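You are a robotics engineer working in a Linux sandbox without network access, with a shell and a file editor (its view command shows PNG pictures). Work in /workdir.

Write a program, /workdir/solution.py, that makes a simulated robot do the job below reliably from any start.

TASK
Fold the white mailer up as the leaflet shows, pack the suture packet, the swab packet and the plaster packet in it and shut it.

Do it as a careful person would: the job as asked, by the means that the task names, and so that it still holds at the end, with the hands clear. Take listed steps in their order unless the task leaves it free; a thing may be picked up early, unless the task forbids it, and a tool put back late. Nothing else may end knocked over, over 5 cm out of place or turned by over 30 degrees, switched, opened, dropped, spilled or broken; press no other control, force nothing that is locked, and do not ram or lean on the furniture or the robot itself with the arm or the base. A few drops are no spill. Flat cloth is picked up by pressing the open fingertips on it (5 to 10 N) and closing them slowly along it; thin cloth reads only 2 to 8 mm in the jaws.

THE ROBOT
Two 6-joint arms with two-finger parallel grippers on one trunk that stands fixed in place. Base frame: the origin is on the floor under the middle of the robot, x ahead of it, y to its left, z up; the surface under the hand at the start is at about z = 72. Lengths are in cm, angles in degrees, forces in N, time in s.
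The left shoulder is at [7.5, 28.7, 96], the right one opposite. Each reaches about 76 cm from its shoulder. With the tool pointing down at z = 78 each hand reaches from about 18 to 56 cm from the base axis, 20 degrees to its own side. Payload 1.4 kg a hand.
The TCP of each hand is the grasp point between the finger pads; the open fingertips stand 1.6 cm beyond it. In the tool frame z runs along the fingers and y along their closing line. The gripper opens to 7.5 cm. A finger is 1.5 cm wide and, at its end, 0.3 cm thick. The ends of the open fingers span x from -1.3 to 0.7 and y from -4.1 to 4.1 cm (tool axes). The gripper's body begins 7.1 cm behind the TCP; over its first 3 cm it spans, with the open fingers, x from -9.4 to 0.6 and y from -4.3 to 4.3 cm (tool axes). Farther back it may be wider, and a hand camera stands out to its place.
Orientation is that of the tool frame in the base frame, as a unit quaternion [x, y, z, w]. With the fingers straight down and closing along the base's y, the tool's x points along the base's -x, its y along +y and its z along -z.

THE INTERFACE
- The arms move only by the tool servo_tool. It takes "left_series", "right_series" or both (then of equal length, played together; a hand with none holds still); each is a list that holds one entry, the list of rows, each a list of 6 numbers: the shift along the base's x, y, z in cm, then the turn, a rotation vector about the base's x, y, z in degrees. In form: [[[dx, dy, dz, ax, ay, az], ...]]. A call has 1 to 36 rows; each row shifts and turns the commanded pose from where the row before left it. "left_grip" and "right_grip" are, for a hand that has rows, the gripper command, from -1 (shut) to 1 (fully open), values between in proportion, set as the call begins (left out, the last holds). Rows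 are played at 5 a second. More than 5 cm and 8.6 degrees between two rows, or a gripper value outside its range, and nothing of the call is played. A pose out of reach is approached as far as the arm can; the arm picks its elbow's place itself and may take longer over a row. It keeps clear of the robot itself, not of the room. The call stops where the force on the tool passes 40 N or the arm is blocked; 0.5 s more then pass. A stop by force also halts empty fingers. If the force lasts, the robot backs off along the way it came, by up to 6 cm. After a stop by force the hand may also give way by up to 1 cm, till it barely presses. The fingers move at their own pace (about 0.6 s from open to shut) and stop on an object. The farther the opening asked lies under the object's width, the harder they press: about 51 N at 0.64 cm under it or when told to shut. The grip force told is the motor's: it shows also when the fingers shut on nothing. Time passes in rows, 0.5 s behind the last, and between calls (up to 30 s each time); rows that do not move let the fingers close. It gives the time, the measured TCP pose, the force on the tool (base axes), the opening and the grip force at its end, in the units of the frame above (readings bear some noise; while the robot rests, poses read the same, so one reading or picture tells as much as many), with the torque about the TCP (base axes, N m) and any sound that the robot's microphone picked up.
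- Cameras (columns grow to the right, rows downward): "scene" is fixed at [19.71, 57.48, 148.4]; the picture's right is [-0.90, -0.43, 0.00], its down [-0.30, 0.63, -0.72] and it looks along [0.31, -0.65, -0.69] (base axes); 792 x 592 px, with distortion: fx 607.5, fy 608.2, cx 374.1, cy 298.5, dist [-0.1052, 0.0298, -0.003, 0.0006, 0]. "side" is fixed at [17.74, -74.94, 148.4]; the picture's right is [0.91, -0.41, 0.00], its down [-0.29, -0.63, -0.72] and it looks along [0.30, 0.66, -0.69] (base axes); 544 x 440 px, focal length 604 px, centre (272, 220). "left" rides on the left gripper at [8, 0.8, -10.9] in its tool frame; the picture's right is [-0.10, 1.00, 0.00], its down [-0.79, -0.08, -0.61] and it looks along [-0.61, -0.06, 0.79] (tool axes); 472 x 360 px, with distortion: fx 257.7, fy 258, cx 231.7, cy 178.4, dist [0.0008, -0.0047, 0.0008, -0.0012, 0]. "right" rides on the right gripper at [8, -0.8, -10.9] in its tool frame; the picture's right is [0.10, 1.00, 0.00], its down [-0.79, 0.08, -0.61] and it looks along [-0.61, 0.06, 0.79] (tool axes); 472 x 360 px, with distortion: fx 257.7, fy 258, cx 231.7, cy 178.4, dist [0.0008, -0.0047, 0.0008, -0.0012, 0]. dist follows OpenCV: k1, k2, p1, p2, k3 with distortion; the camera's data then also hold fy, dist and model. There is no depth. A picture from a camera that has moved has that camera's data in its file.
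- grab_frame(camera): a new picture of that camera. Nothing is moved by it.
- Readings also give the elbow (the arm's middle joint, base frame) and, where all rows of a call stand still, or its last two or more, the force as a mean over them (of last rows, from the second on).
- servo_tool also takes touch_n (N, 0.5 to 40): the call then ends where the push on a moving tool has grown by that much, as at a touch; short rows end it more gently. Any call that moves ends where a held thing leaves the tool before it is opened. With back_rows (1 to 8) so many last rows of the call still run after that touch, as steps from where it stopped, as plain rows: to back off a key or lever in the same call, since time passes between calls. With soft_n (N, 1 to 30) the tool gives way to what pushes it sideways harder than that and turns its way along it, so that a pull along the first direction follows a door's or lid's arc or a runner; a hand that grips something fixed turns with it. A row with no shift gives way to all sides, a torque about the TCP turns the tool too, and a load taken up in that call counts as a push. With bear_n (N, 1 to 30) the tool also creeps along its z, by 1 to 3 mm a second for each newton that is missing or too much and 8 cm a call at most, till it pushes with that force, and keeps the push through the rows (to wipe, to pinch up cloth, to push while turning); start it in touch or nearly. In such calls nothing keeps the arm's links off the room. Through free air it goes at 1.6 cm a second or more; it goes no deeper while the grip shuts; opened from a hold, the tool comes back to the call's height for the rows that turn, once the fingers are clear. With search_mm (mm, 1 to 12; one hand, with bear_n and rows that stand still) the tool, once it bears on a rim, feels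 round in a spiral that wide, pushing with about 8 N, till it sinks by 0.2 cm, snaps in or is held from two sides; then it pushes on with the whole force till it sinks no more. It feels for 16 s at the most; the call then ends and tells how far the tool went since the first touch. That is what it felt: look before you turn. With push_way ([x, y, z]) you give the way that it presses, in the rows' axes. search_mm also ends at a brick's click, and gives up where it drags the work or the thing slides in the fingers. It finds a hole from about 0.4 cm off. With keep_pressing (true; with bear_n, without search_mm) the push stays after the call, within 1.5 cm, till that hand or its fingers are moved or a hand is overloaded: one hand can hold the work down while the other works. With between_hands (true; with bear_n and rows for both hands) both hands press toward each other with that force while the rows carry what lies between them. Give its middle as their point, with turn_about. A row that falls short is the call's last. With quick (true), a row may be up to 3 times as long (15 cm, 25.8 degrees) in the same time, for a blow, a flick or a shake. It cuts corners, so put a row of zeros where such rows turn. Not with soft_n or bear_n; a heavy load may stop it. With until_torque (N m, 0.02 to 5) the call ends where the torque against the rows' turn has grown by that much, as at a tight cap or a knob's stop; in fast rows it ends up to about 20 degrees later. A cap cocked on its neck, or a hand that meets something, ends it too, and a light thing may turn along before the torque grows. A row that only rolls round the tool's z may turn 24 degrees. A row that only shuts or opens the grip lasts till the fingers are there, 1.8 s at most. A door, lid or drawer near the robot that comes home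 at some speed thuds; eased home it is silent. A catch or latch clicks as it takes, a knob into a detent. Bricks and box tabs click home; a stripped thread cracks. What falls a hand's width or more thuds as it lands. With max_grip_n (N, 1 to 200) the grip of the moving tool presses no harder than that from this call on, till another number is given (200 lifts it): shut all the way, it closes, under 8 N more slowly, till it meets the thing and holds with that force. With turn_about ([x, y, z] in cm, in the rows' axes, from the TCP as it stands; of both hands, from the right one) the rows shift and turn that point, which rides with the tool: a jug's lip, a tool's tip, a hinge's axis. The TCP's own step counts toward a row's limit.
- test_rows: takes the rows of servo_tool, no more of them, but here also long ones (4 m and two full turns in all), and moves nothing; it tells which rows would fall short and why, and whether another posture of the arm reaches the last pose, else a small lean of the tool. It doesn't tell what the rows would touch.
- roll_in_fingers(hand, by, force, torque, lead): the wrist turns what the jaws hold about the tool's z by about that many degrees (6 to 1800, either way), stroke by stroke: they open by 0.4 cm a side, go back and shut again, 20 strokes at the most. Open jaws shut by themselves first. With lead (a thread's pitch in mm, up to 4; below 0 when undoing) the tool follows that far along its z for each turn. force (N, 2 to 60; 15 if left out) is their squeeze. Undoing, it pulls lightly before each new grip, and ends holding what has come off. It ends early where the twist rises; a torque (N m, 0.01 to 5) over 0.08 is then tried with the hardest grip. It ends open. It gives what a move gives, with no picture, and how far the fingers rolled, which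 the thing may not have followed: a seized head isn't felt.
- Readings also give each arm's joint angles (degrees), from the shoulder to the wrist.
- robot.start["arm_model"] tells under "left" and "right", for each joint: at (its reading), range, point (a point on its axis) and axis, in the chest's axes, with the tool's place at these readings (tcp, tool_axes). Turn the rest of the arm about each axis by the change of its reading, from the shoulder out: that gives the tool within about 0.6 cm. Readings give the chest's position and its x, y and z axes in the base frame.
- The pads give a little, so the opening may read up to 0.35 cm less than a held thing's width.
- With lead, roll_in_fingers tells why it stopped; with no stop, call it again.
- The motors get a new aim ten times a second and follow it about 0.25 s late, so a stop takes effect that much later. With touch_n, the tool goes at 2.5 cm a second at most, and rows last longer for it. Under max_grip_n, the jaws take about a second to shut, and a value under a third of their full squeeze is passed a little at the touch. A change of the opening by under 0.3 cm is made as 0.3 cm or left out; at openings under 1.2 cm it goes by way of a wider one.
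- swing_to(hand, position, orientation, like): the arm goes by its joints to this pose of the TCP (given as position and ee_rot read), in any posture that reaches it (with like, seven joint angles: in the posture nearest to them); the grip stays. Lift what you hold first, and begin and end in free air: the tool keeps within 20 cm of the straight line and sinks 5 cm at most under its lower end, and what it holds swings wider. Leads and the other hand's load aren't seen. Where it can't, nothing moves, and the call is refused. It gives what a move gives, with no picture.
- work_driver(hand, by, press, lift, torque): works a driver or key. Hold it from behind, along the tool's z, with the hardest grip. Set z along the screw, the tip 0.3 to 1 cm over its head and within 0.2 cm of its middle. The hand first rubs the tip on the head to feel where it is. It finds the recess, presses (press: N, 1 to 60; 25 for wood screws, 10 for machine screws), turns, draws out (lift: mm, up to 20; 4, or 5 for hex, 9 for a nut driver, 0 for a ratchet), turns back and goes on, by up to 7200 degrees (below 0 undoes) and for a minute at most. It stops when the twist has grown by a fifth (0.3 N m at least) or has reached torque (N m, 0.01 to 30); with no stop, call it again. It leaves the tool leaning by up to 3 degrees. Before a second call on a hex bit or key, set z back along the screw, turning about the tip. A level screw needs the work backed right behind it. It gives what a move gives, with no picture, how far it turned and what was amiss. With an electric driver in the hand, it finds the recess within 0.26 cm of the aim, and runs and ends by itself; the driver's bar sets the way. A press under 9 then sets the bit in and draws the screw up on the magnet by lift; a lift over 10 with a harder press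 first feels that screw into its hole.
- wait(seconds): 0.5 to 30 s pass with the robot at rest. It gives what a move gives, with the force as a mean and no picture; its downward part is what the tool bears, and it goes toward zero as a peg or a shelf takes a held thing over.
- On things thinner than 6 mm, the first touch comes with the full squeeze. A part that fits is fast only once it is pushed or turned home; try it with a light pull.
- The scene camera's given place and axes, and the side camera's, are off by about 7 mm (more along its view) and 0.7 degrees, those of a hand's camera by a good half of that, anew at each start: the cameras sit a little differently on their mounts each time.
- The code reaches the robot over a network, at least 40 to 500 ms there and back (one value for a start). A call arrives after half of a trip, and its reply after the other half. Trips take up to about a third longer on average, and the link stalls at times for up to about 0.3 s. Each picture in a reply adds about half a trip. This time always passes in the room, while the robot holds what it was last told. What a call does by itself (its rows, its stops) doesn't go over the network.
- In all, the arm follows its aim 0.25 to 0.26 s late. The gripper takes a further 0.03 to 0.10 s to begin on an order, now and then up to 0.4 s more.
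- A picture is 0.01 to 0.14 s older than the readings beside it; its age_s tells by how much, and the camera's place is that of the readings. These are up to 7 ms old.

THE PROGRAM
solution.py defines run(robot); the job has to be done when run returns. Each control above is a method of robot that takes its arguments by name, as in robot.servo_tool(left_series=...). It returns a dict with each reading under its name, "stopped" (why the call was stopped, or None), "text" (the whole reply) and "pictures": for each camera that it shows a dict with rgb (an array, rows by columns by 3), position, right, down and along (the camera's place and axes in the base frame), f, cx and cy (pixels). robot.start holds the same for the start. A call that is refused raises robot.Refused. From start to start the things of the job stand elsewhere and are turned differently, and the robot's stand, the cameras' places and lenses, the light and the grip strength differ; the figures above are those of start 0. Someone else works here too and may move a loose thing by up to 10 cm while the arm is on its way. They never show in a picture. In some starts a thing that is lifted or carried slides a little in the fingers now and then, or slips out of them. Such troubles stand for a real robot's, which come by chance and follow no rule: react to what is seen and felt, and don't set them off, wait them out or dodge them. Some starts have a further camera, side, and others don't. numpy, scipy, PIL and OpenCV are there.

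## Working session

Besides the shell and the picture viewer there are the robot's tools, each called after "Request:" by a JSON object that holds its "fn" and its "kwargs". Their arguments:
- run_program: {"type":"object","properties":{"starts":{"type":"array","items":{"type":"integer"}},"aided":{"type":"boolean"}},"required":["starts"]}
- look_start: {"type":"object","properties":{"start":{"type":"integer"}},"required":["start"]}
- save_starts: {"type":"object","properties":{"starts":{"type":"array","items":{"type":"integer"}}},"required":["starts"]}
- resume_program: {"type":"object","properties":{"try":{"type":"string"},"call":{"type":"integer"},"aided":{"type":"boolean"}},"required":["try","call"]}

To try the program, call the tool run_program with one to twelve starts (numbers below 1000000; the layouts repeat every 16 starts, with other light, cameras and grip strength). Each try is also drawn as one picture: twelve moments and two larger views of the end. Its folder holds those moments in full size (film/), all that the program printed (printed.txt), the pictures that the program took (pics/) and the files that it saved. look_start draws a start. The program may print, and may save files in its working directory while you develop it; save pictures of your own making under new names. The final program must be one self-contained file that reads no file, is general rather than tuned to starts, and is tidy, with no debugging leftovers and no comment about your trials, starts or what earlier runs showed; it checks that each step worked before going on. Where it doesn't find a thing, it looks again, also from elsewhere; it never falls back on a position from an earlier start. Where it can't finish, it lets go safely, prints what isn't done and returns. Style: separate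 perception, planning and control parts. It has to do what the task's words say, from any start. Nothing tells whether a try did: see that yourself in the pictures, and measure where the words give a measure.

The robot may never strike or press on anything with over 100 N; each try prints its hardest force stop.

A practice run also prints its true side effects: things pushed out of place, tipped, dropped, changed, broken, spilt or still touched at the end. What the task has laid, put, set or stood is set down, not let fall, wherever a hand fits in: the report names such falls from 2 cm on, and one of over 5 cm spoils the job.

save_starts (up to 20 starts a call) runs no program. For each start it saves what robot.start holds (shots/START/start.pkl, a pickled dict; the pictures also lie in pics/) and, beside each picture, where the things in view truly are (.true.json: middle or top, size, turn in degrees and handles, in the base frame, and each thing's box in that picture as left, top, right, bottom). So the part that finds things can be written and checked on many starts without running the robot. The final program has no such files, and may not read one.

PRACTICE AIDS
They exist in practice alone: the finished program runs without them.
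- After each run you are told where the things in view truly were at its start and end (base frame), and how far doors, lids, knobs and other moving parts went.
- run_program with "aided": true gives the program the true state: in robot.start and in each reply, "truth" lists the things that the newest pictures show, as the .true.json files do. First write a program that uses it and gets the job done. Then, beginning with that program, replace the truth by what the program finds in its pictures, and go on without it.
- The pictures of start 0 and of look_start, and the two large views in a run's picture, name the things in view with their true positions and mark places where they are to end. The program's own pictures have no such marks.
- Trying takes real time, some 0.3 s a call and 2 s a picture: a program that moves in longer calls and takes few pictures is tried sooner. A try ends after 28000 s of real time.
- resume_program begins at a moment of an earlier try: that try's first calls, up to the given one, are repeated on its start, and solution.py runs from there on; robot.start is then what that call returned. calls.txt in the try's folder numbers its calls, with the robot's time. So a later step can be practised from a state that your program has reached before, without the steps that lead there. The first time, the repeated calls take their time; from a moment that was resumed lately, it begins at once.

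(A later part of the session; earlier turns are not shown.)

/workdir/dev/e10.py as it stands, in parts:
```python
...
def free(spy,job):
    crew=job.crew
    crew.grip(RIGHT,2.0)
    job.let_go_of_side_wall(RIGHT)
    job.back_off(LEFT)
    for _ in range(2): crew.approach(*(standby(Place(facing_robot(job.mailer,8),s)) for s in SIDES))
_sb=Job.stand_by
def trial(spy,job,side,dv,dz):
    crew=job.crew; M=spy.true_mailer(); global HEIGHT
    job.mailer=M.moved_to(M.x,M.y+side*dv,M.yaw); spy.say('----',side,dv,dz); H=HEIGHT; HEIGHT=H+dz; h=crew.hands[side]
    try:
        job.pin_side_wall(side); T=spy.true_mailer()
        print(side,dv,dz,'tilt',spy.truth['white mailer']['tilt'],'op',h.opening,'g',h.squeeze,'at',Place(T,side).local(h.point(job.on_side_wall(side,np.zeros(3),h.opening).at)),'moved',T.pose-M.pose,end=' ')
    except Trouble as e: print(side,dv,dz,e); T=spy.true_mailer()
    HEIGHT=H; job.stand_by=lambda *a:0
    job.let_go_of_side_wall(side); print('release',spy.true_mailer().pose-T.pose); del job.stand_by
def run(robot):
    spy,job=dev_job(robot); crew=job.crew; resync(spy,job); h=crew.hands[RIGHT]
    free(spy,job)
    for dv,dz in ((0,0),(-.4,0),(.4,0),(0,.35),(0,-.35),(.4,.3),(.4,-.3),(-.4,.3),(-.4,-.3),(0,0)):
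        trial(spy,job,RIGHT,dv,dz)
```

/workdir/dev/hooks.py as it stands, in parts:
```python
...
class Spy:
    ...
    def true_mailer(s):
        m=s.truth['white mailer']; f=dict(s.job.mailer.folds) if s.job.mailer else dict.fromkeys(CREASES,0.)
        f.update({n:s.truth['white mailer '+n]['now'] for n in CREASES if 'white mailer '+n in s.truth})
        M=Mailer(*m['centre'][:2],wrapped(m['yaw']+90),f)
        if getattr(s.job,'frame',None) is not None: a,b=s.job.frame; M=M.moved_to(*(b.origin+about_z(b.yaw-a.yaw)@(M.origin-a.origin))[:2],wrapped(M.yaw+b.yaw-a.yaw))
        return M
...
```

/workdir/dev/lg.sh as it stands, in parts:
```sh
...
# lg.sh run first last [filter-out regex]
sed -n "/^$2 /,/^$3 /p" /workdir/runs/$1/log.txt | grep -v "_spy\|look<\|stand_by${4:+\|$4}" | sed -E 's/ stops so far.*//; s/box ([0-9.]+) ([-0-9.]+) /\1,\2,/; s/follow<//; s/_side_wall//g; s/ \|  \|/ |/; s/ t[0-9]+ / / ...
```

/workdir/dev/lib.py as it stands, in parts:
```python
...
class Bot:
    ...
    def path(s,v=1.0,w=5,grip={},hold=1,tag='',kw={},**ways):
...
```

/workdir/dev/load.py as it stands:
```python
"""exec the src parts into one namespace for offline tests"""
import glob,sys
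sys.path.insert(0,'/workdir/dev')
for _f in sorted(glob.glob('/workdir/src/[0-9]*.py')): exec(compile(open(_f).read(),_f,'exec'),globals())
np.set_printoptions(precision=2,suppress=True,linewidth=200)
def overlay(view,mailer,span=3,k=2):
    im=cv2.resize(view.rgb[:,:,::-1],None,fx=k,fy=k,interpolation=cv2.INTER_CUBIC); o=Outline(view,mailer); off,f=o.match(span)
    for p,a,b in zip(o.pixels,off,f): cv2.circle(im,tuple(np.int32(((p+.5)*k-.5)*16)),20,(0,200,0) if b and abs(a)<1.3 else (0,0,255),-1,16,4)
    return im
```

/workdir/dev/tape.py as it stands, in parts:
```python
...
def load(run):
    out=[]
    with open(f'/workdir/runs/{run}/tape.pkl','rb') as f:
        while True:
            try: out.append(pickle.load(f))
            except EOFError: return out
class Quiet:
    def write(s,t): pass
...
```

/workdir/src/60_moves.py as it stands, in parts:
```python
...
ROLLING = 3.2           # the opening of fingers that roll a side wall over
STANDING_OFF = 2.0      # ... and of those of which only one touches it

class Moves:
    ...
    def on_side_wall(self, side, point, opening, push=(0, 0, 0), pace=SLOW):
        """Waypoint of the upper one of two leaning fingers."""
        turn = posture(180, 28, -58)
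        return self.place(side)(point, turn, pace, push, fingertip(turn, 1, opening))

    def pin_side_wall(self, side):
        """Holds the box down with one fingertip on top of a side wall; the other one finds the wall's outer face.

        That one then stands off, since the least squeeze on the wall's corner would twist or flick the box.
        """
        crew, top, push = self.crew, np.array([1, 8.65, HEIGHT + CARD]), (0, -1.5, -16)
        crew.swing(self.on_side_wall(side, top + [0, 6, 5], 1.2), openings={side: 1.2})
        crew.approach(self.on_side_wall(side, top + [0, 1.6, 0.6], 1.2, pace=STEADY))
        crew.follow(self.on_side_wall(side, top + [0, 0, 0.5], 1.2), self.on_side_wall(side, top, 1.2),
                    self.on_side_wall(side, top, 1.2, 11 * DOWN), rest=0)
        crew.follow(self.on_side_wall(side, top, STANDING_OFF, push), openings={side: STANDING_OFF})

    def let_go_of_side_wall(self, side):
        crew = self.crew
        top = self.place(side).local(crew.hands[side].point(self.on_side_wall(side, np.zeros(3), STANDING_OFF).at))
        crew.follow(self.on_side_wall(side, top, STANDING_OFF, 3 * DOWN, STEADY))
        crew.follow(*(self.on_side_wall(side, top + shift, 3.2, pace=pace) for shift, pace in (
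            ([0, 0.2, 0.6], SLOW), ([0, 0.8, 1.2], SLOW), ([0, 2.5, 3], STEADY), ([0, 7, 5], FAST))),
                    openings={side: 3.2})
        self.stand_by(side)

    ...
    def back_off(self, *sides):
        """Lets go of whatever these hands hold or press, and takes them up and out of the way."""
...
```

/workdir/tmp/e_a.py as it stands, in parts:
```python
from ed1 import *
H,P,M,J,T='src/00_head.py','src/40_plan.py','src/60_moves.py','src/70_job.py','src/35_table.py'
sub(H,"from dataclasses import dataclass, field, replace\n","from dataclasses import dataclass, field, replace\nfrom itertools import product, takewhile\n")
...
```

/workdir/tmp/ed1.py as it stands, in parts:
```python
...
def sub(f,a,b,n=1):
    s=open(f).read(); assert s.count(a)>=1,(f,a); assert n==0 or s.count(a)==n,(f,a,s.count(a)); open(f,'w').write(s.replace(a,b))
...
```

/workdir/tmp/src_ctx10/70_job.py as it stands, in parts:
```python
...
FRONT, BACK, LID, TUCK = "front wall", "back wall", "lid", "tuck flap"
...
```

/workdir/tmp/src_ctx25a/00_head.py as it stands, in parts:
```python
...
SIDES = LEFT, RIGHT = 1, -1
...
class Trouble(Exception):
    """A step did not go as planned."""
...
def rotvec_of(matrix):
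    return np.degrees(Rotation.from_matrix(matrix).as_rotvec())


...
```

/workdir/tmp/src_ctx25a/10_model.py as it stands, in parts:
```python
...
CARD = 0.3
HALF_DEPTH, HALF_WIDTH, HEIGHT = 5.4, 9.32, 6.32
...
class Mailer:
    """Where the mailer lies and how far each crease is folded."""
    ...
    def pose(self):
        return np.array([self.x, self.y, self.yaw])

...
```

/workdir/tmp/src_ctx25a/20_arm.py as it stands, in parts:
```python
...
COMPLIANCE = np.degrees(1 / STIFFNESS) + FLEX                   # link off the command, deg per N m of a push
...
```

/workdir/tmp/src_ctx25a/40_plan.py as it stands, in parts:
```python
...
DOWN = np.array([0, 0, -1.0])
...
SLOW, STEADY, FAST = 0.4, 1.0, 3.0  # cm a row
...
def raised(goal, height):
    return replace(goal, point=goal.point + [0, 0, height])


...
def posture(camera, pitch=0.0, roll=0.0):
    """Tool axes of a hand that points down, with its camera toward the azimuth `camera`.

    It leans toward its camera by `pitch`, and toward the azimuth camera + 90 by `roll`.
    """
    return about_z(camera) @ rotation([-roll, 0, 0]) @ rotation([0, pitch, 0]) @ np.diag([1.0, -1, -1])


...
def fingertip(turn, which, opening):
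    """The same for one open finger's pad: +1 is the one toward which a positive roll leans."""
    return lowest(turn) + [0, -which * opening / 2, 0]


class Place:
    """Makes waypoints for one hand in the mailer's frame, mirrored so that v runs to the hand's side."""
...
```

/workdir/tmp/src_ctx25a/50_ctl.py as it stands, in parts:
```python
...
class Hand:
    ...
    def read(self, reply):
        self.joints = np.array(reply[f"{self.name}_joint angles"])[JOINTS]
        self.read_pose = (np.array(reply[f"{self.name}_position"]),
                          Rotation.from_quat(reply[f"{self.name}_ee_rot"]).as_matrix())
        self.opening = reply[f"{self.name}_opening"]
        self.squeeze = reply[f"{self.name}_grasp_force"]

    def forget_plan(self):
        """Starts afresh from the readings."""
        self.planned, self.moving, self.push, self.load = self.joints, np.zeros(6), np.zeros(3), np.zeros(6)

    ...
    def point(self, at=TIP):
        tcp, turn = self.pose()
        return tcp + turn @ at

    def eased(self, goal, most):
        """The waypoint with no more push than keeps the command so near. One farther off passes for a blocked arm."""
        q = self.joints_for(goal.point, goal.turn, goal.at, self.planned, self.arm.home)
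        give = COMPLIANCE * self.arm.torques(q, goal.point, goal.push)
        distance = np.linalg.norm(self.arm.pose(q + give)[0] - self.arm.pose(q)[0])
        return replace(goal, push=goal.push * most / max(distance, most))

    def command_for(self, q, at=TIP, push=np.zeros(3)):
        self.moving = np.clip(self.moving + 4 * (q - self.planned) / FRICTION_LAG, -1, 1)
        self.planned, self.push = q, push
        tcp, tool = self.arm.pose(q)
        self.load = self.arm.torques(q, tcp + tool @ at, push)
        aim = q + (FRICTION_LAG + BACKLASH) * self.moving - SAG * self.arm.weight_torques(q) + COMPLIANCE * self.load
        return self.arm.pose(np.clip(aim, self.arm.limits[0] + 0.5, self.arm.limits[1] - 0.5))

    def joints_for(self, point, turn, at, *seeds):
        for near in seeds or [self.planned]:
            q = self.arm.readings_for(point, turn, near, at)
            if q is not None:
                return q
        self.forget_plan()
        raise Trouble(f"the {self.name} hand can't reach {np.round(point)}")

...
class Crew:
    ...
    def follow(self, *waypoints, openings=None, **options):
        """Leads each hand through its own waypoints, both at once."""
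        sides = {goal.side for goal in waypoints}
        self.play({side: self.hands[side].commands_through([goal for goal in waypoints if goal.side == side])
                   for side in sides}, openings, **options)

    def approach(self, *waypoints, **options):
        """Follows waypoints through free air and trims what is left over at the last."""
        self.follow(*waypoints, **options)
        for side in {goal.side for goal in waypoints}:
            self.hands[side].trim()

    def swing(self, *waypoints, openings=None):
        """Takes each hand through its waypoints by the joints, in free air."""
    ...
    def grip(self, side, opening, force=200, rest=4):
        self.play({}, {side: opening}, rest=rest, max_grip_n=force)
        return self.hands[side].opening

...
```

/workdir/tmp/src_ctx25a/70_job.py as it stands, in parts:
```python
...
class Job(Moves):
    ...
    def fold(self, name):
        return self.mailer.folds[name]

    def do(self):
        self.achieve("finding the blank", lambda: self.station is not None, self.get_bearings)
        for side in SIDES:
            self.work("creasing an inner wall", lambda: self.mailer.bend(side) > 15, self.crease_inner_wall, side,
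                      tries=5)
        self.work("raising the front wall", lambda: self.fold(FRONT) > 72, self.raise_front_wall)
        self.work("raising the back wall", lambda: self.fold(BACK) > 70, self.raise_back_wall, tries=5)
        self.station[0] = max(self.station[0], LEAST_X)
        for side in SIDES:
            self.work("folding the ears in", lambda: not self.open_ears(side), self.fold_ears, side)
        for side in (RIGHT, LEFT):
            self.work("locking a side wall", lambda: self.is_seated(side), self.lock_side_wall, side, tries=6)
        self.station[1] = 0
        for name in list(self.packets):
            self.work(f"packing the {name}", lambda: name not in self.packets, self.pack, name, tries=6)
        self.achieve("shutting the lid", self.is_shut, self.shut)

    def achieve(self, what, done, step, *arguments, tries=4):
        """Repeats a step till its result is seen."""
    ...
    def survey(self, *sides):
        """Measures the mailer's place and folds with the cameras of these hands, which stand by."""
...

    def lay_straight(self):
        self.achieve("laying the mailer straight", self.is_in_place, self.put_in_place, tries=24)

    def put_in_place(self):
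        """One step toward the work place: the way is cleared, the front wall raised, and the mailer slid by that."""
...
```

Request:
{"fn": "resume_program", "kwargs": {"try": "073_start176", "call": 516, "aided": true}}

```text
start 176: the program ran to its end; ended at 1417 s after 72 calls; force stops 0; side effects: none; picture: runs/077_start176/film.png
truly, at the start (base frame, cm): white mailer middle [43.9, -9.8, 72.1], turned -96.0 degrees; suture packet middle [37.3, 21.8, 72.8], turned -168.0 degrees; white mailer inside top [44.3, -9.9, 72.3], turned -96.0 degrees; swab packet middle [52.5, 19.5, 72.8], turned -168.0 degrees; plaster packet middle [55.4, -38.9, 72.8], turned -78.0 degrees; white mailer left front ear middle [36.9, 2.4, 72.1], turned to -0.0 degrees (shut 90.0, open 0.0); white mailer left inner wall middle [46.1, 9.5, 72.1], turned to 0.0 degrees (shut 90.0, open 0.0); white mailer left wall top middle [45.7, 6.1, 72.1], turned to 0.0 degrees (shut 90.0, open 0.0); white mailer right front ear middle [34.3, -20.2, 72.1], turned to -0.0 degrees (shut 90.0, open 0.0); white mailer front wall middle [35.5, -8.9, 72.1], turned to 0.0 degrees (shut 90.0, open 0.0); white mailer left outer wall middle [45.4, 2.6, 72.1], turned to -0.0 degrees (shut 90.0, open 0.0); white mailer right outer wall middle [42.5, -22.3, 72.1], turned to -0.0 degrees (shut 90.0, open 0.0); white mailer right wall top middle [42.1, -25.7, 72.1], turned to 0.0 degrees (shut 90.0, open 0.0); white mailer right inner wall middle [41.8, -29.1, 72.1], turned to 0.0 degrees (shut 90.0, open 0.0); white mailer left back ear middle [53.6, 0.5, 72.1], turned to 0.0 degrees (shut 90.0, open 0.0); white mailer right back ear middle [51.0, -22.1, 72.1], turned to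 0.0 degrees (shut 90.0, open 0.0)
truly, at the end (base frame, cm): white mailer middle [42.0, 2.3, 72.1], turned -113.0 degrees; suture packet middle [42.4, -1.8, 73.1], turned 67.0 degrees; white mailer inside top [42.4, 2.1, 72.3], turned -113.0 degrees; swab packet middle [41.3, -2.7, 74.7], turned 67.0 degrees; plaster packet middle [41.5, -1.9, 76.3], turned 67.0 degrees; white mailer right lid wing middle [39.9, -5.6, 82.3], turned to 92.9 degrees (shut 90.0, open 0.0); white mailer right wall top middle [38.5, -6.0, 78.4], turned to 93.5 degrees (shut 90.0, open 0.0); white mailer right outer wall middle [38.4, -6.3, 75.3], turned to 89.6 degrees (shut 90.0, open 0.0); white mailer right inner wall middle [38.7, -5.7, 75.3], turned to 85.8 degrees (shut 90.0, open 0.0); white mailer lid middle [44.9, 1.1, 83.2], turned to 24.0 degrees (shut 90.0, open 0.0); white mailer tuck flap middle [40.4, 3.0, 87.7], turned to 71.1 degrees (shut 90.0, open 0.0); white mailer left lid wing middle [46.1, 9.4, 82.3], turned to 92.4 degrees (shut 90.0, open 0.0); white mailer back wall middle [47.0, 0.2, 75.3], turned to 90.5 degrees (shut 90.0, open 0.0); white mailer front wall middle [37.0, 4.4, 75.3], turned to 89.6 degrees (shut 90.0, open 0.0); white mailer left wall top middle [45.5, 10.6, 78.5], turned to 81.4 degrees (shut 90.0, open 0.0); white mailer left outer wall middle [45.6, 10.9, 75.3], turned to 89.6 degrees (shut 90.0, open 0.0)
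truly, parts that move: white mailer left front ear turns from 90 (shut) to 0 (open) degrees: -0 at the start, -0 to -0 on the way, -0 at the end; white mailer left inner wall turns from 90 (shut) to 0 (open) degrees: 0 at the start, 0 to 97.9 on the way, 97.9 at the end; white mailer left wall top turns from 90 (shut) to 0 (open) degrees: 0 at the start, 0 to 81.4 on the way, 81.4 at the end; white mailer right front ear turns from 90 (shut) to 0 (open) degrees: -0 at the start, -0 to 90.1 on the way, 89.5 at the end; white mailer front wall turns from 90 (shut) to 0 (open) degrees: 0 at the start, 0 to 89.6 on the way, 89.6 at the end; white mailer left outer wall turns from 90 (shut) to 0 (open) degrees: -0 at the start, -0 to 89.6 on the way, 89.6 at the end; white mailer right outer wall turns from 90 (shut) to 0 (open) degrees: -0 at the start, -0 to 90.4 on the way, 89.6 at the end; white mailer right wall top turns from 90 (shut) to 0 (open) degrees: 0 at the start, 0 to 95.1 on the way, 93.5 at the end
-1 0 0 stopped in row 2 (right hand): the arm was blocked (hand on something outside); the commanded pose is now the measured one
release [-0.3 -0.5 -1. ]
-1 -0.4 0 stopped in row 2 (right hand): the arm was blocked (hand on something outside); the commanded pose is now the measured one
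release [-0.4 -1.  -1. ]
-1 0.4 0 tilt 0 op 2.16 g 6.2 at [1.1 9.1 6.5] moved [0.  0.1 0. ] release [-0.2 -0.3 -1. ]
-1 0 0.35 stopped in row 2 (right hand): the arm was blocked (hand on something outside); the commanded pose is now the measured one
release [0. 0. 0.]
-1 0 -0.35 stopped in row 2 (right hand): the arm was blocked (hand on something outside); the commanded pose is now the measured one
release [-0.3 -0.7 -1. ]
-1 0.4 0.3 tilt 0 op 2.08 g 5.8 at [0.9 9.1 6.5] moved [0. 0. 0.] release [-0.1 -0.2 -1. ]
-1 0.4 -0.3 stopped in row 2 (right hand): the arm was blocked (hand on something outside); the commanded pose is now the measured one
release [-0.3 -0.7 -1. ]
-1 -0.4 0.3 stopped in row 2 (right hand): the arm was blocked (hand on something outside); the commanded pose is now the measured one
release [-0.4 -0.7 -1. ]
-1 -0.4 -0.3 stopped in row 2 (right hand): the arm was blocked (hand on something outside); the commanded pose is now the measured one
release [-0.4 -0.7 -1. ]
-1 0 0 stopped in row 2 (right hand): the arm was blocked (hand on something outside); the commanded pose is now the measured one
release [-0.4 -0.6 -1. ]
```

```bash
cd /workdir; cut -c1-150 runs/077_start176/log.txt | head -48
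```

```text
523 t0 look<resync box 43.4 -0.3 -2 | front=90 back=91 lid=51 tuck=131 Lfe=90 Lbe=90 Lout=90 Ltop=81 Lin=98 Lwing=93 Rfe=90 Rbe=90 Rout=90 Rtop=95 Rin
524 t0 look<resync box 43.4 -0.3 -2 | 
525 t1271 grip<free box 43.4 -0.3 -2 | Rwing=96 | r [1.3 9.2 5.7] F[  1  -1 -14] op2.2 g6 stops so far:1
526 t1273 follow<let_go_of_side_wall box 43.4 -0.3 -2 |  | r [1.1 8.3 6.2] F[ 3 -3 -8] op2.2 g12 stops so far:1
527 t1276 follow<let_go_of_side_wall box 43.4 -0.3 -2 |  | r [ 1.8 15.3 11.3] F[0 1 2] op3.3 stops so far:1
528 t1280 swing<stand_by box 43.4 -0.3 -2 |  | r [ 0.6 22.7 20.9] F[ 0 -1  2] op7.5 stops so far:1
529 t1282 follow<back_off box 43.4 -0.5 -2 | lid=47 tuck=115 Rwing=93 | l [-1.5 -2.4  8.5] F[ 0 -1 -2] op6.7 g2 stops so far:1
530 t1284 follow<back_off box 41.2 0.8 -3 | lid=29 tuck=95 | l [-1.3 -1.9 11. ] F[-3  3  1] op6.7 stops so far:1
531 t1285 follow<back_off box 40.9 1.0 -3 | lid=25 tuck=81 | l [-1.2 -1.8 12.9] F[1 1 3] op6.7 stops so far:1
532 t1288 swing<stand_by box 43.5 3.4 -18 | tuck=71 | l [-6.5 17.8 19.9] F[0 1 3] op7.5 stops so far:1
533 t1289 follow<approach box 43.5 3.4 -18 |  | l [-6.  17.9 20.7] F[1 2 2] op7.5 | r [ 7.6 25.5 20.9] F[1 0 2] op7.5 stops so far:1
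534 t1291 follow<approach box 43.5 3.4 -18 |  | l [-5.8 18.  21. ] F[1 1 2] op7.5 | r [ 7.3 25.6 21. ] F[ 1 -2  2] op7.5 stops so far:1
---- -1 0 0
535 t1296 swing<pin_side_wall box 43.5 3.4 -18 |  | r [ 1.2 15.4 10.6] F[-1  0 -3] op1.2 stops so far:1
536 t1298 follow<approach box 43.5 3.4 -18 |  | r [ 1.2 10.2  7.3] F[ 1 -2 -3] op1.2 stops so far:1
537 t1301 follow<pin_side_wall box 43.7 3.8 -18 |  | r [1.1 9.1 6.7] F[  1  -4 -12] op1.3 g4 stops so far:1
538 t1302 follow<pin_side_wall box 43.7 3.8 -18 |  | r [1.  8.7 7.1] F[ 0  0 -1] op2.0 stopped:stopped in row 2 (right hand): the arm was blocked (han
539 t1303 follow<let_go_of_side_wall box 43.7 3.8 -18 |  | r [1.1 9.1 6.4] F[3 0 0] op2.0 g1 stops so far:2
540 t1306 follow<let_go_of_side_wall box 43.4 3.3 -19 |  | r [ 1.4 15.9 11. ] F[-1  3  3] op3.2 stops so far:2
---- -1 -0.4 0
541 t1308 swing<pin_side_wall box 43.4 3.3 -19 |  | r [ 1.  15.3 10.8] F[-2  0  3] op1.2 stops so far:2
542 t1310 follow<approach box 43.4 3.3 -19 |  | r [ 0.9 10.1  6.8] F[ 0 -2 -3] op1.2 stops so far:2
543 t1313 follow<pin_side_wall box 43.7 4.0 -19 |  | r [0.9 9.  6.7] F[  2  -5 -14] op1.4 g5 stops so far:2
544 t1314 follow<pin_side_wall box 43.7 3.9 -19 |  | r [0.9 8.4 6.9] F[ 0  1 -1] op2.1 g2 stopped:stopped in row 2 (right hand): the arm was blocked (
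545 t1316 follow<let_go_of_side_wall box 43.7 3.9 -19 |  | r [0.9 8.7 6.2] F[2 1 0] op2.1 g2 stops so far:3
546 t1319 follow<let_go_of_side_wall box 43.3 2.9 -20 |  | r [ 1.  15.2 10.7] F[-1  2  4] op3.2 stops so far:3
---- -1 0.4 0
547 t1320 swing<pin_side_wall box 43.3 2.9 -20 |  | r [ 1.5 16.1 10.9] F[-3  1  2] op1.2 stops so far:3
548 t1322 follow<approach box 43.3 2.9 -20 |  | r [ 1.1 10.9  6.6] F[ 0 -2 -3] op1.2 stops so far:3
549 t1325 follow<pin_side_wall box 43.3 3.0 -20 |  | r [1.3 9.1 6.6] F[  2  -4 -12] op1.2 g4 stops so far:3
550 t1326 follow<pin_side_wall box 43.3 3.0 -20 |  | r [1.1 9.1 6.5] F[  3  -2 -16] op2.2 g6 stops so far:3
551 t1328 follow<let_go_of_side_wall box 43.3 3.0 -20 |  | r [1.3 9.  6.5] F[ 1  0 -3] op2.1 g2 stops so far:3
552 t1331 follow<let_go_of_side_wall box 43.1 2.7 -21 |  | r [ 1.4 15.9 11.5] F[-1  2  3] op3.2 stops so far:3
---- -1 0 0.35
553 t1332 swing<pin_side_wall box 43.1 2.7 -21 |  | r [ 1.6 15.1 12. ] F[ 0 -1  3] op1.2 stops so far:3
554 t1335 follow<approach box 43.1 2.7 -21 |  | r [ 0.9 10.4  7.2] F[ 0 -1 -3] op1.2 stops so far:3
555 t1338 follow<pin_side_wall box 43.3 3.1 -20 |  | r [1.1 8.9 7.6] F[  2  -4 -14] op1.1 stops so far:3
556 t1339 follow<pin_side_wall box 43.3 3.2 -20 |  | r [1.1 8.4 8.8] F[ 0  0 -1] op2.0 stopped:stopped in row 2 (right hand): the arm was blocked (han
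557 t1340 follow<let_go_of_side_wall box 43.3 3.2 -20 |  | r [0.9 9.2 7.2] F[0 0 1] op2.0 stops so far:4
558 t1343 follow<let_go_of_side_wall box 43.3 3.2 -20 |  | r [ 1.  16.1 12.6] F[-1  2  3] op3.2 stops so far:4
---- -1 0 -0.35
559 t1345 swing<pin_side_wall box 43.3 3.2 -20 |  | r [ 1.3 15.6 10.1] F[ 1 -2 -2] op1.2 stops so far:4
560 t1347 follow<approach box 43.3 3.2 -20 |  | r [ 1.  10.5  6.4] F[ 1 -2 -4] op1.2 stops so far:4
561 t1350 follow<pin_side_wall box 43.5 3.6 -20 |  | r [1.1 9.  6.6] F[  1  -4 -13] op1.3 g5 stops so far:4
562 t1351 follow<pin_side_wall box 43.5 3.6 -20 |  | r [1.1 8.7 7. ] F[ 0  0 -1] op2.0 g2 stopped:stopped in row 2 (right hand): the arm was blocked (
563 t1353 follow<let_go_of_side_wall box 43.5 3.6 -20 |  | r [1.1 9.1 6.4] F[2 0 0] op2.0 g2 stops so far:5
564 t1356 follow<let_go_of_side_wall box 43.2 2.9 -21 |  | r [ 1.4 15.7 10.8] F[0 2 3] op3.2 stops so far:5
---- -1 0.4 0.3
```

```bash
cd /workdir; cat > tmp/z2.py <<'EOF'
import sys; sys.path.insert(0,'/workdir/dev')
import load, ck
from load import *
ns=vars(load)
job,truth,start,_=ck.load(open('/workdir/runs/074_start176/ck_522.pkl','rb'),ns)
h=job.crew.hands[RIGHT]
for lean in (50,54,58):
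  for x,y,yaw in ((42,0,0),(43.5,3.4,-18),(45,17,-4),(46,22,-1),(43.5,3.6,2),(44,3,-8),(41,-3,8)):
    turn=posture(180,28,-lean); g=Place(Mailer(x,y,yaw),RIGHT)((1,8.7,6.6),turn,1,(0,-1.5,-16),fingertip(turn,1,2))
    h.forget_plan(); q=h.joints_for(g.point,g.turn,g.at,h.arm.home); h.planned=q; c=h.command_for(q,g.at,g.push); p=h.arm.pose(q)
    print(lean,x,y,yaw,'dist %.1f ang %.1f'%(np.linalg.norm(c[0]-p[0]),np.linalg.norm(rotvec_of(c[1]@p[1].T))),q,COMPLIANCE*h.load)
print(h.arm.limits)
EOF
python3 tmp/z2.py; grep -h "blocked" runs/07[0-4]*/log.txt runs/069*/log.txt | cut -c1-170 | head
```

```text
50 42 0 0 dist 8.9 ang 16.9 [ 11.72  37.18 130.07 -28.81  56.42  42.28] [ 0.43  4.65  2.7   8.8   9.06 -3.49]
50 43.5 3.4 -18 dist 11.2 ang 20.9 [ 24.02  34.86 140.99 -45.97  79.92  63.37] [ 0.31  4.81  2.86 13.39  4.17 -3.44]
50 45 17 -4 dist 13.7 ang 22.7 [ 34.83  47.5  109.36 -26.67  77.22  61.62] [ 0.42  6.19  3.75 13.08  4.68 -3.45]
50 46 22 -1 dist 14.9 ang 23.6 [ 38.12  54.04  94.75 -18.68  77.42  61.84] [ 0.46  6.75  4.1  13.12  4.64 -3.46]
50 43.5 3.6 2 dist 9.8 ang 17.8 [ 16.27  40.78 122.16 -25.73  58.23  44.47] [ 0.46  5.08  2.98  9.31  8.63 -3.49]
50 44 3 -8 dist 10.4 ang 19.1 [ 18.22  37.56 131.89 -36.5   67.3   53.34] [ 0.39  4.95  2.93 11.39  6.66 -3.46]
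50 41 -3 8 dist 7.8 ang 15.3 [  5.97  38.73 123.12 -14.81  47.28  28.89] [ 0.45  4.49  2.53  5.7  11.4  -3.53]
54 42 0 0 dist 8.7 ang 16.8 [ 10.52  39.6  130.69 -34.12  52.89  44.86] [ 0.43  4.63  2.58  8.97  9.42 -3.7 ]
54 43.5 3.4 -18 dist 11.2 ang 21.2 [ 23.    37.95 142.27 -53.4   77.41  65.36] [ 0.31  4.81  2.72 13.99  4.37 -3.65]
54 45 17 -4 dist 13.9 ang 23.1 [ 34.06  49.07 111.02 -32.97  74.83  63.89] [ 0.42  6.19  3.7  13.68  4.84 -3.66]
54 46 22 -1 dist 15.1 ang 24.0 [ 37.43  55.2   96.69 -24.86  75.11  64.15] [ 0.46  6.75  4.07 13.73  4.78 -3.67]
54 43.5 3.6 2 dist 9.7 ang 17.8 [ 15.19  42.91 122.94 -31.07  54.85  47.15] [ 0.46  5.07  2.88  9.55  8.94 -3.7 ]
54 44 3 -8 dist 10.4 ang 19.2 [ 17.11  40.09 132.89 -42.79  64.25  55.8 ] [ 0.39  4.94  2.82 11.78  6.89 -3.67]
54 41 -3 8 dist 7.7 ang 15.4 [  4.82  40.89 123.27 -18.5   43.45  31.13] [ 0.45  4.47  2.42  5.64 11.97 -3.73]
58 42 0 0 dist 8.6 ang 16.7 [  9.45  42.34 131.11 -39.88  49.53  47.89] [ 0.43  4.61  2.46  9.15  9.59 -3.89]
58 43.5 3.4 -18 dist 11.2 ang 21.4 [ 22.05  41.54 143.1  -60.96  75.04  67.59] [ 0.31  4.81  2.58 14.55  4.45 -3.84]
58 45 17 -4 dist 14.0 ang 23.4 [ 33.36  51.06 112.23 -39.34  72.6   66.39] [ 0.43  6.19  3.64 14.23  4.86 -3.85]
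58 46 22 -1 dist 15.3 ang 24.4 [ 36.8   56.74  98.17 -31.06  72.95  66.66] [ 0.46  6.75  4.03 14.29  4.79 -3.86]
58 43.5 3.6 2 dist 9.6 ang 17.7 [ 14.21  45.34 123.48 -36.8   51.65  50.24] [ 0.46  5.06  2.77  9.78  9.06 -3.88]
58 44 3 -8 dist 10.3 ang 19.3 [ 16.1   43.01 133.57 -49.34  61.38  58.59] [ 0.4   4.93  2.7  12.14  6.96 -3.86]
58 41 -3 8 dist 7.6 ang 15.4 [  3.79  43.25 123.34 -22.7   39.74  33.85] [ 0.46  4.45  2.31  5.63 12.38 -3.91]
[[-148.  -88.   20.  -88.    2. -118.]
 [ 173.  118.  175.   88.  178.  118.]]
360 t956 follow<press_ridge box 41.7 -2.1 -1 | Ltop=98 Lin=54 | l [-1.1  9.1  4. ] F[-1  0 -3] op2.8 g10 stopped:stopped in row 5 (left hand): the arm was blocked; the co
338 t861 follow<press_ridge box 41.5 -0.1 -1 | Ltop=98 | l [-0.9  9.2  4.3] F[ 1 -1 -2] op2.3 g9 stopped:stopped in row 6 (left hand): the arm was blocked; the commanded 
330 t850 follow<press_ridge box 42.0 -0.1 -2 | Rin=64 | r [-0.6  9.3  4.7] F[ 0  0 -4] op2.4 g23 stopped:stopped in row 6 (right hand): the arm was blocked; the commanded
392 t986 follow<press_ridge box 41.9 -0.2 -3 | Ltop=98 Lin=44 | l [-1.2  9.3  3.9] F[-1  0 -3] op2.7 g7 stopped:stopped in row 5 (left hand): the arm was blocked; the com
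395 t991 follow<press_ridge box 41.9 -0.2 -3 | Lin=50 | l [-1.1  9.3  4.2] F[ 0  0 -3] op2.3 g12 stopped:stopped in row 6 (left hand): the arm was blocked; the commanded 
329 t832 follow<press_ridge box 41.9 0.1 -0 | Ltop=79 Lin=69 | l [-1.1  9.1  4.2] F[ 1  0 -3] op2.4 g24 stopped:stopped in row 6 (left hand): the arm was blocked; the com
300 t875 follow<press_ridge box 41.3 -0.2 0 | Rout=86 Rtop=75 Rin=60 | r [-1.2  9.3  4.7] F[ 0 -1 -4] op2.8 g7 stopped:stopped in row 6 (right hand): the arm was blocked;
356 t1036 follow<press_ridge box 42.1 -0.1 0 | Lout=89 Ltop=98 Lin=53 | l [-1.3  9.   4.1] F[ 1 -1 -3] op2.8 g10 stopped:stopped in row 5 (left hand): the arm was blocked
```

```bash
cd /workdir; cat > tmp/ed2.py <<'EOF'
from ed1 import *
sub('src/60_moves.py','''        crew, top, push = self.crew, np.array([1, 8.65, HEIGHT + CARD]), (0, -1.5, -16)
''','''        crew, top = self.crew, np.array([1, 8.55, HEIGHT + CARD])
''')
sub('src/60_moves.py','''        crew.follow(self.on_side_wall(side, top, STANDING_OFF, push), openings={side: STANDING_OFF})
''','''        crew.follow(crew.hands[side].eased(self.on_side_wall(side, top, STANDING_OFF, (0, -1, -16)), 10),
                    openings={side: STANDING_OFF})
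''')
EOF
PYTHONPATH=tmp python3 tmp/ed2.py; python3 - <<'EOF'
s=open('/workdir/dev/e10.py').read()
s=s.replace('''    crew.grip(RIGHT,2.0)
    job.let_go_of_side_wall(RIGHT)
    job.back_off(LEFT)
''','''    job.back_off(LEFT)
    crew.grip(RIGHT,2.0)
    job.let_go_of_side_wall(RIGHT)
''').replace("; job.stand_by=lambda *a:0","").replace("; del job.stand_by","")
s=s.replace("((0,0),(-.4,0),(.4,0),(0,.35),(0,-.35),(.4,.3),(.4,-.3),(-.4,.3),(-.4,-.3),(0,0))","((0,0),(-.4,0),(.4,0),(0,.3),(0,-.3),(.4,-.3),(-.4,.3),(0,0))")
open('/workdir/dev/e10.py','w').write(s)
EOF
python3 build.py dev/e10.py
```

```text
(no output)
```

Request:
{"fn": "resume_program", "kwargs": {"try": "073_start176", "call": 516, "aided": true}}

```text
start 176: the program ran to its end; ended at 1444 s after 68 calls; force stops 0; side effects: none; picture: runs/078_start176/film.png
truly, at the start (base frame, cm): white mailer middle [43.9, -9.8, 72.1], turned -96.0 degrees; suture packet middle [37.3, 21.8, 72.8], turned -168.0 degrees; white mailer inside top [44.3, -9.9, 72.3], turned -96.0 degrees; swab packet middle [52.5, 19.5, 72.8], turned -168.0 degrees; plaster packet middle [55.4, -38.9, 72.8], turned -78.0 degrees; white mailer left front ear middle [36.9, 2.4, 72.1], turned to -0.0 degrees (shut 90.0, open 0.0); white mailer left inner wall middle [46.1, 9.5, 72.1], turned to 0.0 degrees (shut 90.0, open 0.0); white mailer left wall top middle [45.7, 6.1, 72.1], turned to 0.0 degrees (shut 90.0, open 0.0); white mailer right front ear middle [34.3, -20.2, 72.1], turned to -0.0 degrees (shut 90.0, open 0.0); white mailer front wall middle [35.5, -8.9, 72.1], turned to 0.0 degrees (shut 90.0, open 0.0); white mailer left outer wall middle [45.4, 2.6, 72.1], turned to -0.0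 degrees (shut 90.0, open 0.0); white mailer right outer wall middle [42.5, -22.3, 72.1], turned to -0.0 degrees (shut 90.0, open 0.0); white mailer right wall top middle [42.1, -25.7, 72.1], turned to 0.0 degrees (shut 90.0, open 0.0); white mailer right inner wall middle [41.8, -29.1, 72.1], turned to 0.0 degrees (shut 90.0, open 0.0); white mailer left back ear middle [53.6, 0.5, 72.1], turned to 0.0 degrees (shut 90.0, open 0.0); white mailer right back ear middle [51.0, -22.1, 72.1], turned to 0.0 degrees (shut 90.0, open 0.0)
truly, at the end (base frame, cm): white mailer middle [43.9, 3.5, 72.1], turned -93.0 degrees; suture packet middle [45.7, -0.2, 73.1], turned 87.0 degrees; swab packet middle [45.0, -1.4, 74.7], turned 87.0 degrees; plaster packet middle [44.7, -0.7, 76.3], turned 88.0 degrees; white mailer left lid wing middle [45.5, 11.6, 82.4], turned to 92.2 degrees (shut 90.0, open 0.0); white mailer left wall top middle [44.4, 12.5, 78.5], turned to 81.4 degrees (shut 90.0, open 0.0); white mailer right lid wing middle [44.7, -4.6, 82.4], turned to 92.8 degrees (shut 90.0, open 0.0); white mailer tuck flap middle [42.5, 3.6, 87.6], turned to 77.1 degrees (shut 90.0, open 0.0); white mailer right wall top middle [43.5, -5.5, 78.4], turned to 93.0 degrees (shut 90.0, open 0.0); white mailer left outer wall middle [44.4, 12.9, 75.3], turned to 89.6 degrees (shut 90.0, open 0.0); white mailer left inner wall middle [44.4, 12.2, 75.5], turned to 97.9 degrees (shut 90.0, open 0.0); white mailer left front ear middle [41.3, 12.7, 75.2], turned to 89.5 degrees (shut 90.0, open 0.0); white mailer lid middle [47.2, 3.4, 83.3], turned to 22.3 degrees (shut 90.0, open 0.0); white mailer right outer wall middle [43.5, -5.8, 75.3], turned to 89.6 degrees (shut 90.0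, open 0.0); white mailer right inner wall middle [43.5, -5.1, 75.3], turned to 86.3 degrees (shut 90.0, open 0.0); suture hank middle [38.8, 44.1, 75.7], turned -90.0 degrees
truly, parts that move: white mailer left front ear turns from 90 (shut) to 0 (open) degrees: -0 at the start, -0 to 89.5 on the way, 89.5 at the end; white mailer left inner wall turns from 90 (shut) to 0 (open) degrees: 0 at the start, 0 to 97.9 on the way, 97.9 at the end; white mailer left wall top turns from 90 (shut) to 0 (open) degrees: 0 at the start, 0 to 81.4 on the way, 81.4 at the end; white mailer right front ear turns from 90 (shut) to 0 (open) degrees: -0 at the start, -0 to 90.1 on the way, 89.5 at the end; white mailer front wall turns from 90 (shut) to 0 (open) degrees: 0 at the start, 0 to 89.6 on the way, 89.6 at the end; white mailer left outer wall turns from 90 (shut) to 0 (open) degrees: -0 at the start, -0 to 89.6 on the way, 89.6 at the end; white mailer right outer wall turns from 90 (shut) to 0 (open) degrees: -0 at the start, -0 to 90.4 on the way, 89.6 at the end; white mailer right wall top turns from 90 (shut) to 0 (open) degrees: 0 at the start, 0 to 95.1 on the way, 93 at the end
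-1 0 0 tilt 0 op 2.12 g 7.2 at [0.9 8.7 6.7] moved [0.1 0.5 0. ] release [0. 0. 0.]
-1 -0.4 0 tilt 0 op 2.16 g 6.0 at [0.9 8.8 6.7] moved [0.  0.9 0. ] release [0. 0. 0.]
-1 0.4 0 tilt 0 op 2.12 g 6.7 at [1.  8.8 6.7] moved [0.  0.1 0. ] release [0. 0. 0.]
-1 0 0.3 tilt 0 op 2.08 g 5.6 at [1.  9.  6.8] moved [0.2 0.6 0. ] release [-0.  -0.1  0. ]
-1 0 -0.3 tilt 0 op 2.08 g 6.5 at [1.  8.7 6.7] moved [0.1 0.5 0. ] release [0. 0. 0.]
-1 0.4 -0.3 tilt 0 op 2.16 g 7.0 at [1.1 8.5 6.5] moved [-0.  -0.1  0. ] release [0. 0. 0.]
-1 -0.4 0.3 stopped in row 2 (right hand): the arm was blocked (hand on something outside); the commanded pose is now the measured one
release [0. 0. 0.]
-1 0 0 tilt 0 op 2.16 g 6.5 at [0.9 8.4 6.6] moved [0.  0.3 0. ] release [ 0.  0. -1.]
```

```bash
cd /workdir; cut -c1-130 runs/078_start176/log.txt | grep -v stand_by | sed 's/stops so far.*//' | head -70
```

```text
523 t0 look<resync box 43.4 -0.3 -2 | front=90 back=91 lid=51 tuck=131 Lfe=90 Lbe=90 Lout=90 Ltop=81 Lin=98 Lwing=93 Rfe=90 Rbe=90
524 t0 look<resync box 43.4 -0.3 -2 | 
525 t1271 follow<back_off box 43.4 -0.3 -2 | lid=48 tuck=113 | l [-1.6 -2.3  8.4] F[ 0 -1 -2] op6.9 g1 
526 t1272 follow<back_off box 43.3 -0.2 -2 | lid=35 tuck=78 | l [-2.6 -1.2 11.6] F[-4  2  0] op6.8 
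527 t1274 follow<back_off box 43.3 -0.2 -2 | lid=31 | l [-3.1 -0.9 13.4] F[0 1 3] op6.8 
529 t1279 grip<free box 43.4 -0.2 -2 T2 |  | r [1.3 9.1 5.5] F[  3  -1 -16] op2.1 g12 
530 t1281 follow<let_go_of_side_wall box 44.1 0.5 -3 T11 |  | r [0.8 9.1 6. ] F[ 0 -2 -6] op2.0 g9 
531 t1284 follow<let_go_of_side_wall box 44.0 -0.0 -4 |  | r [ 1.6 15.5 11. ] F[1 0 2] op3.2 
533 t1289 follow<approach box 44.0 -0.0 -4 |  | l [-2.2 22.2 20.5] F[ 1 -1  2] op7.4 | r [ 0.4 23.3 20.9] F[ 1 -1  2] op7.5 stops 
534 t1290 follow<approach box 44.0 -0.0 -4 |  | l [-1.7 22.4 21. ] F[0 1 1] op7.4 | r [ 0.3 23.3 21.1] F[ 1 -1  3] op7.5 stops so 
---- -1 0 0
535 t1295 swing<pin_side_wall box 44.0 -0.0 -4 |  | r [ 1.5 15.  10.8] F[-1  0 -1] op1.2 
536 t1297 follow<approach box 44.0 -0.0 -4 |  | r [ 1.1 10.2  7.2] F[ 3 -1 -3] op1.2 
537 t1300 follow<pin_side_wall box 44.1 0.5 -4 |  | r [1.  9.  6.7] F[  3  -3 -13] op1.3 g4 
538 t1301 follow<pin_side_wall box 44.1 0.5 -4 |  | r [0.9 8.7 6.7] F[  3  -2 -16] op2.1 g7 
539 t1302 follow<let_go_of_side_wall box 44.1 0.5 -4 |  | r [1.1 8.9 6.5] F[ 2 -3 -4] op2.0 g2 
540 t1305 follow<let_go_of_side_wall box 44.1 0.5 -4 |  | r [ 1.1 15.8 11.7] F[0 0 2] op3.2 
---- -1 -0.4 0
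542 t1314 swing<pin_side_wall box 44.1 0.5 -4 |  | r [ 1.2 14.7 10.8] F[-1 -1 -2] op1.2 
543 t1316 follow<approach box 44.1 0.5 -4 |  | r [1.2 9.7 7.3] F[ 2 -1 -3] op1.2 
544 t1319 follow<pin_side_wall box 44.1 1.4 -4 |  | r [0.9 8.9 6.7] F[  4  -4 -14] op1.3 g5 
545 t1320 follow<pin_side_wall box 44.1 1.4 -4 |  | r [0.9 8.8 6.7] F[  3  -2 -17] op2.2 g6 
546 t1322 follow<let_go_of_side_wall box 44.1 1.4 -4 |  | r [1.1 8.9 6.5] F[-1 -2 -3] op2.1 g2 
547 t1324 follow<let_go_of_side_wall box 44.1 1.4 -4 |  | r [ 1.1 15.8 11.7] F[-2  1  2] op3.2 
---- -1 0.4 0
549 t1333 swing<pin_side_wall box 44.1 1.4 -4 |  | r [ 1.2 15.5 10.9] F[-1  1 -2] op1.2 
550 t1335 follow<approach box 44.1 1.4 -4 |  | r [ 1.1 10.5  7.3] F[ 2 -2 -2] op1.2 
551 t1338 follow<pin_side_wall box 44.1 1.5 -4 |  | r [1.1 9.  6.8] F[  3  -3 -14] op1.3 g5 
552 t1339 follow<pin_side_wall box 44.1 1.5 -4 |  | r [1.  8.8 6.7] F[  2  -2 -17] op2.1 g7 
553 t1341 follow<let_go_of_side_wall box 44.1 1.5 -4 |  | r [1.2 8.9 6.5] F[ 2 -2 -4] op2.0 g1 
554 t1344 follow<let_go_of_side_wall box 44.1 1.5 -4 | Rtop=93 | r [ 1.3 15.8 12. ] F[-1  2  3] op3.2 
---- -1 0 0.3
556 t1352 swing<pin_side_wall box 44.1 1.5 -4 |  | r [ 1.2 15.1 11.2] F[-1  1 -2] op1.2 
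557 t1354 follow<approach box 44.1 1.5 -4 |  | r [ 1.  10.1  7.5] F[ 1 -2 -2] op1.2 
558 t1357 follow<pin_side_wall box 44.3 2.1 -4 |  | r [1.1 9.2 6.8] F[  3  -3 -12] op1.3 g4 
559 t1358 follow<pin_side_wall box 44.3 2.1 -4 |  | r [1.  9.  6.8] F[  1   0 -15] op2.1 g6 
560 t1360 follow<let_go_of_side_wall box 44.3 2.1 -4 |  | r [1.2 9.  6.6] F[ 3 -1 -4] op2.0 
561 t1363 follow<let_go_of_side_wall box 44.3 2.0 -4 |  | r [ 1.1 16.  11.9] F[-2  0  2] op3.2 
---- -1 0 -0.3
563 t1371 swing<pin_side_wall box 44.3 2.0 -4 |  | r [ 1.2 15.1 10.6] F[-2  0 -1] op1.2 
564 t1374 follow<approach box 44.3 2.0 -4 |  | r [ 1.  10.1  7. ] F[ 2 -2 -2] op1.2 
565 t1376 follow<pin_side_wall box 44.4 2.5 -4 |  | r [1.1 8.9 6.8] F[  4  -4 -15] op1.2 g5 
566 t1378 follow<pin_side_wall box 44.4 2.5 -4 |  | r [1.  8.7 6.7] F[  3  -2 -17] op2.1 g6 
567 t1379 follow<let_go_of_side_wall box 44.4 2.5 -4 |  | r [1.2 8.9 6.5] F[ 0 -1  0] op2.0 
568 t1382 follow<let_go_of_side_wall box 44.4 2.5 -4 |  | r [ 1.3 15.8 11.7] F[-2  1  2] op3.2 
---- -1 0.4 -0.3
570 t1390 swing<pin_side_wall box 44.4 2.5 -4 |  | r [ 1.1 15.5 10.5] F[ 0  1 -2] op1.2 
571 t1393 follow<approach box 44.4 2.5 -4 |  | r [ 1.1 10.5  7. ] F[ 2 -1 -2] op1.2 
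572 t1396 follow<pin_side_wall box 44.4 2.6 -4 |  | r [1.2 8.9 6.7] F[  4  -4 -15] op1.3 g5 
573 t1397 follow<pin_side_wall box 44.4 2.4 -4 |  | r [1.1 8.5 6.5] F[  3  -1 -16] op2.2 g7 
574 t1398 follow<let_go_of_side_wall box 44.4 2.4 -4 |  | r [1.4 8.6 6.3] F[ 2 -2 -3] op2.1 g3 
575 t1401 follow<let_go_of_side_wall box 44.4 2.4 -4 |  | r [ 1.3 15.5 11.8] F[-2  1  2] op3.2 
---- -1 -0.4 0.3
577 t1410 swing<pin_side_wall box 44.4 2.4 -4 |  | r [ 1.3 14.8 11.3] F[-1  0 -2] op1.2 
578 t1412 follow<approach box 44.4 2.4 -4 |  | r [1.1 9.7 7.7] F[ 2 -1 -2] op1.2 
579 t1415 follow<pin_side_wall box 44.6 3.2 -3 |  | r [1.7 8.8 7.8] F[  0  -1 -12] op1.1 
580 t1416 follow<pin_side_wall box 44.6 3.2 -3 | Rwing=95 | r [2.3 8.2 8.9] F[ 0  0 -2] op2.0 stopped:stopped in row 2 (right hand
581 t1418 follow<let_go_of_side_wall box 44.6 3.2 -3 | Rwing=93 | r [2.  9.2 6.6] F[0 0 1] op2.0 
582 t1421 follow<let_go_of_side_wall box 44.6 3.2 -3 |  | r [ 2.3 15.9 12.9] F[-2  0  2] op3.2 
---- -1 0 0
584 t1429 swing<pin_side_wall box 44.6 3.2 -3 |  | r [ 0.9 15.3 10.5] F[ 0 -1 -2] op1.2 
585 t1431 follow<approach box 44.6 3.2 -3 |  | r [ 1.  10.3  7.1] F[ 3 -1 -2] op1.2 
586 t1434 follow<pin_side_wall box 44.6 3.6 -3 |  | r [1.  8.9 6.7] F[  5  -4 -14] op1.3 g5 
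587 t1435 follow<pin_side_wall box 44.6 3.5 -3 |  | r [0.9 8.4 6.6] F[  2  -1 -16] op2.2 g6 
588 t1436 follow<let_go_of_side_wall box 44.7 3.6 -3 |  | r [1.  8.5 6.3] F[ 4 -3 -5] op2.1 g4 
589 t1440 follow<let_go_of_side_wall box 44.6 3.5 -4 |  | r [ 1.1 15.5 11.5] F[-1  0  2] op3.2 
```

```bash
cd /workdir; cat > tmp/ed2.py <<'EOF'
from ed1 import *
s=open('src/60_moves.py').read()
a=s.index('        crew, top = self.crew, np.array([1, 8.55'); b=s.index('    def let_go_of_side_wall(')
s=s[:a]+'''        crew, hand, top = self.crew, self.crew.hands[side], np.array([1, 8.6, HEIGHT + CARD])
        on_top = self.on_side_wall(side, top, 1.2)
        crew.swing(self.on_side_wall(side, top + [0, 6, 5], 1.2), openings={side: 1.2})
        crew.approach(self.on_side_wall(side, top + [0, 1.6, 0.45], 1.2, pace=STEADY))
        crew.follow(raised(on_top, 0.35), on_top, replace(on_top, push=11 * DOWN), rest=0)
        if abs(hand.point(on_top.at)[2] - on_top.point[2]) > 0.7:
            raise Trouble("the finger has missed the side wall's top")
        crew.follow(hand.eased(self.on_side_wall(side, top + [0, 0.2, 0], STANDING_OFF, (0, -1, -16)), 10),
                    openings={side: STANDING_OFF})

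'''+s[b:]
s=s.replace('STANDING_OFF = 2.0 ','STANDING_OFF = 1.8 ')
open('src/60_moves.py','w').write(s)
sub('src/70_job.py','''    def lay_straight(self):
        self.achieve("laying the mailer straight", self.is_in_place, self.put_in_place, tries=24)
''','''    def lay_straight(self):
        if self.fold(TUCK) < 30:        # a folded tuck flap hangs over the front wall, by which the mailer is slid
            self.achieve("laying the mailer straight", self.is_in_place, self.put_in_place, tries=24)
''')
sub('src/70_job.py','self.lock_side_wall, side, tries=6)','self.lock_side_wall, side, tries=8)')
EOF
PYTHONPATH=tmp python3 tmp/ed2.py; python3 - <<'EOF'
s=open('/workdir/dev/e10.py').read()
a=s.index('    for dv,dz in')
s=s[:a]+'''    for dv,dz in ((0,0),(.3,-.2),(-.3,.2)):
        trial(spy,job,RIGHT,dv,dz)
    job.mailer=spy.true_mailer(); job.survey(*SIDES); spy.skip_to=None
    try: job.achieve("shutting the lid", job.is_shut, job.shut, tries=2)
    except GiveUp: print('gave up')
'''
open('/workdir/dev/e10.py','w').write(s)
EOF
python3 build.py dev/e10.py; grep -n "TUCK" src/33_track.py src/30_see.py | head
```

```text
(no output)
```

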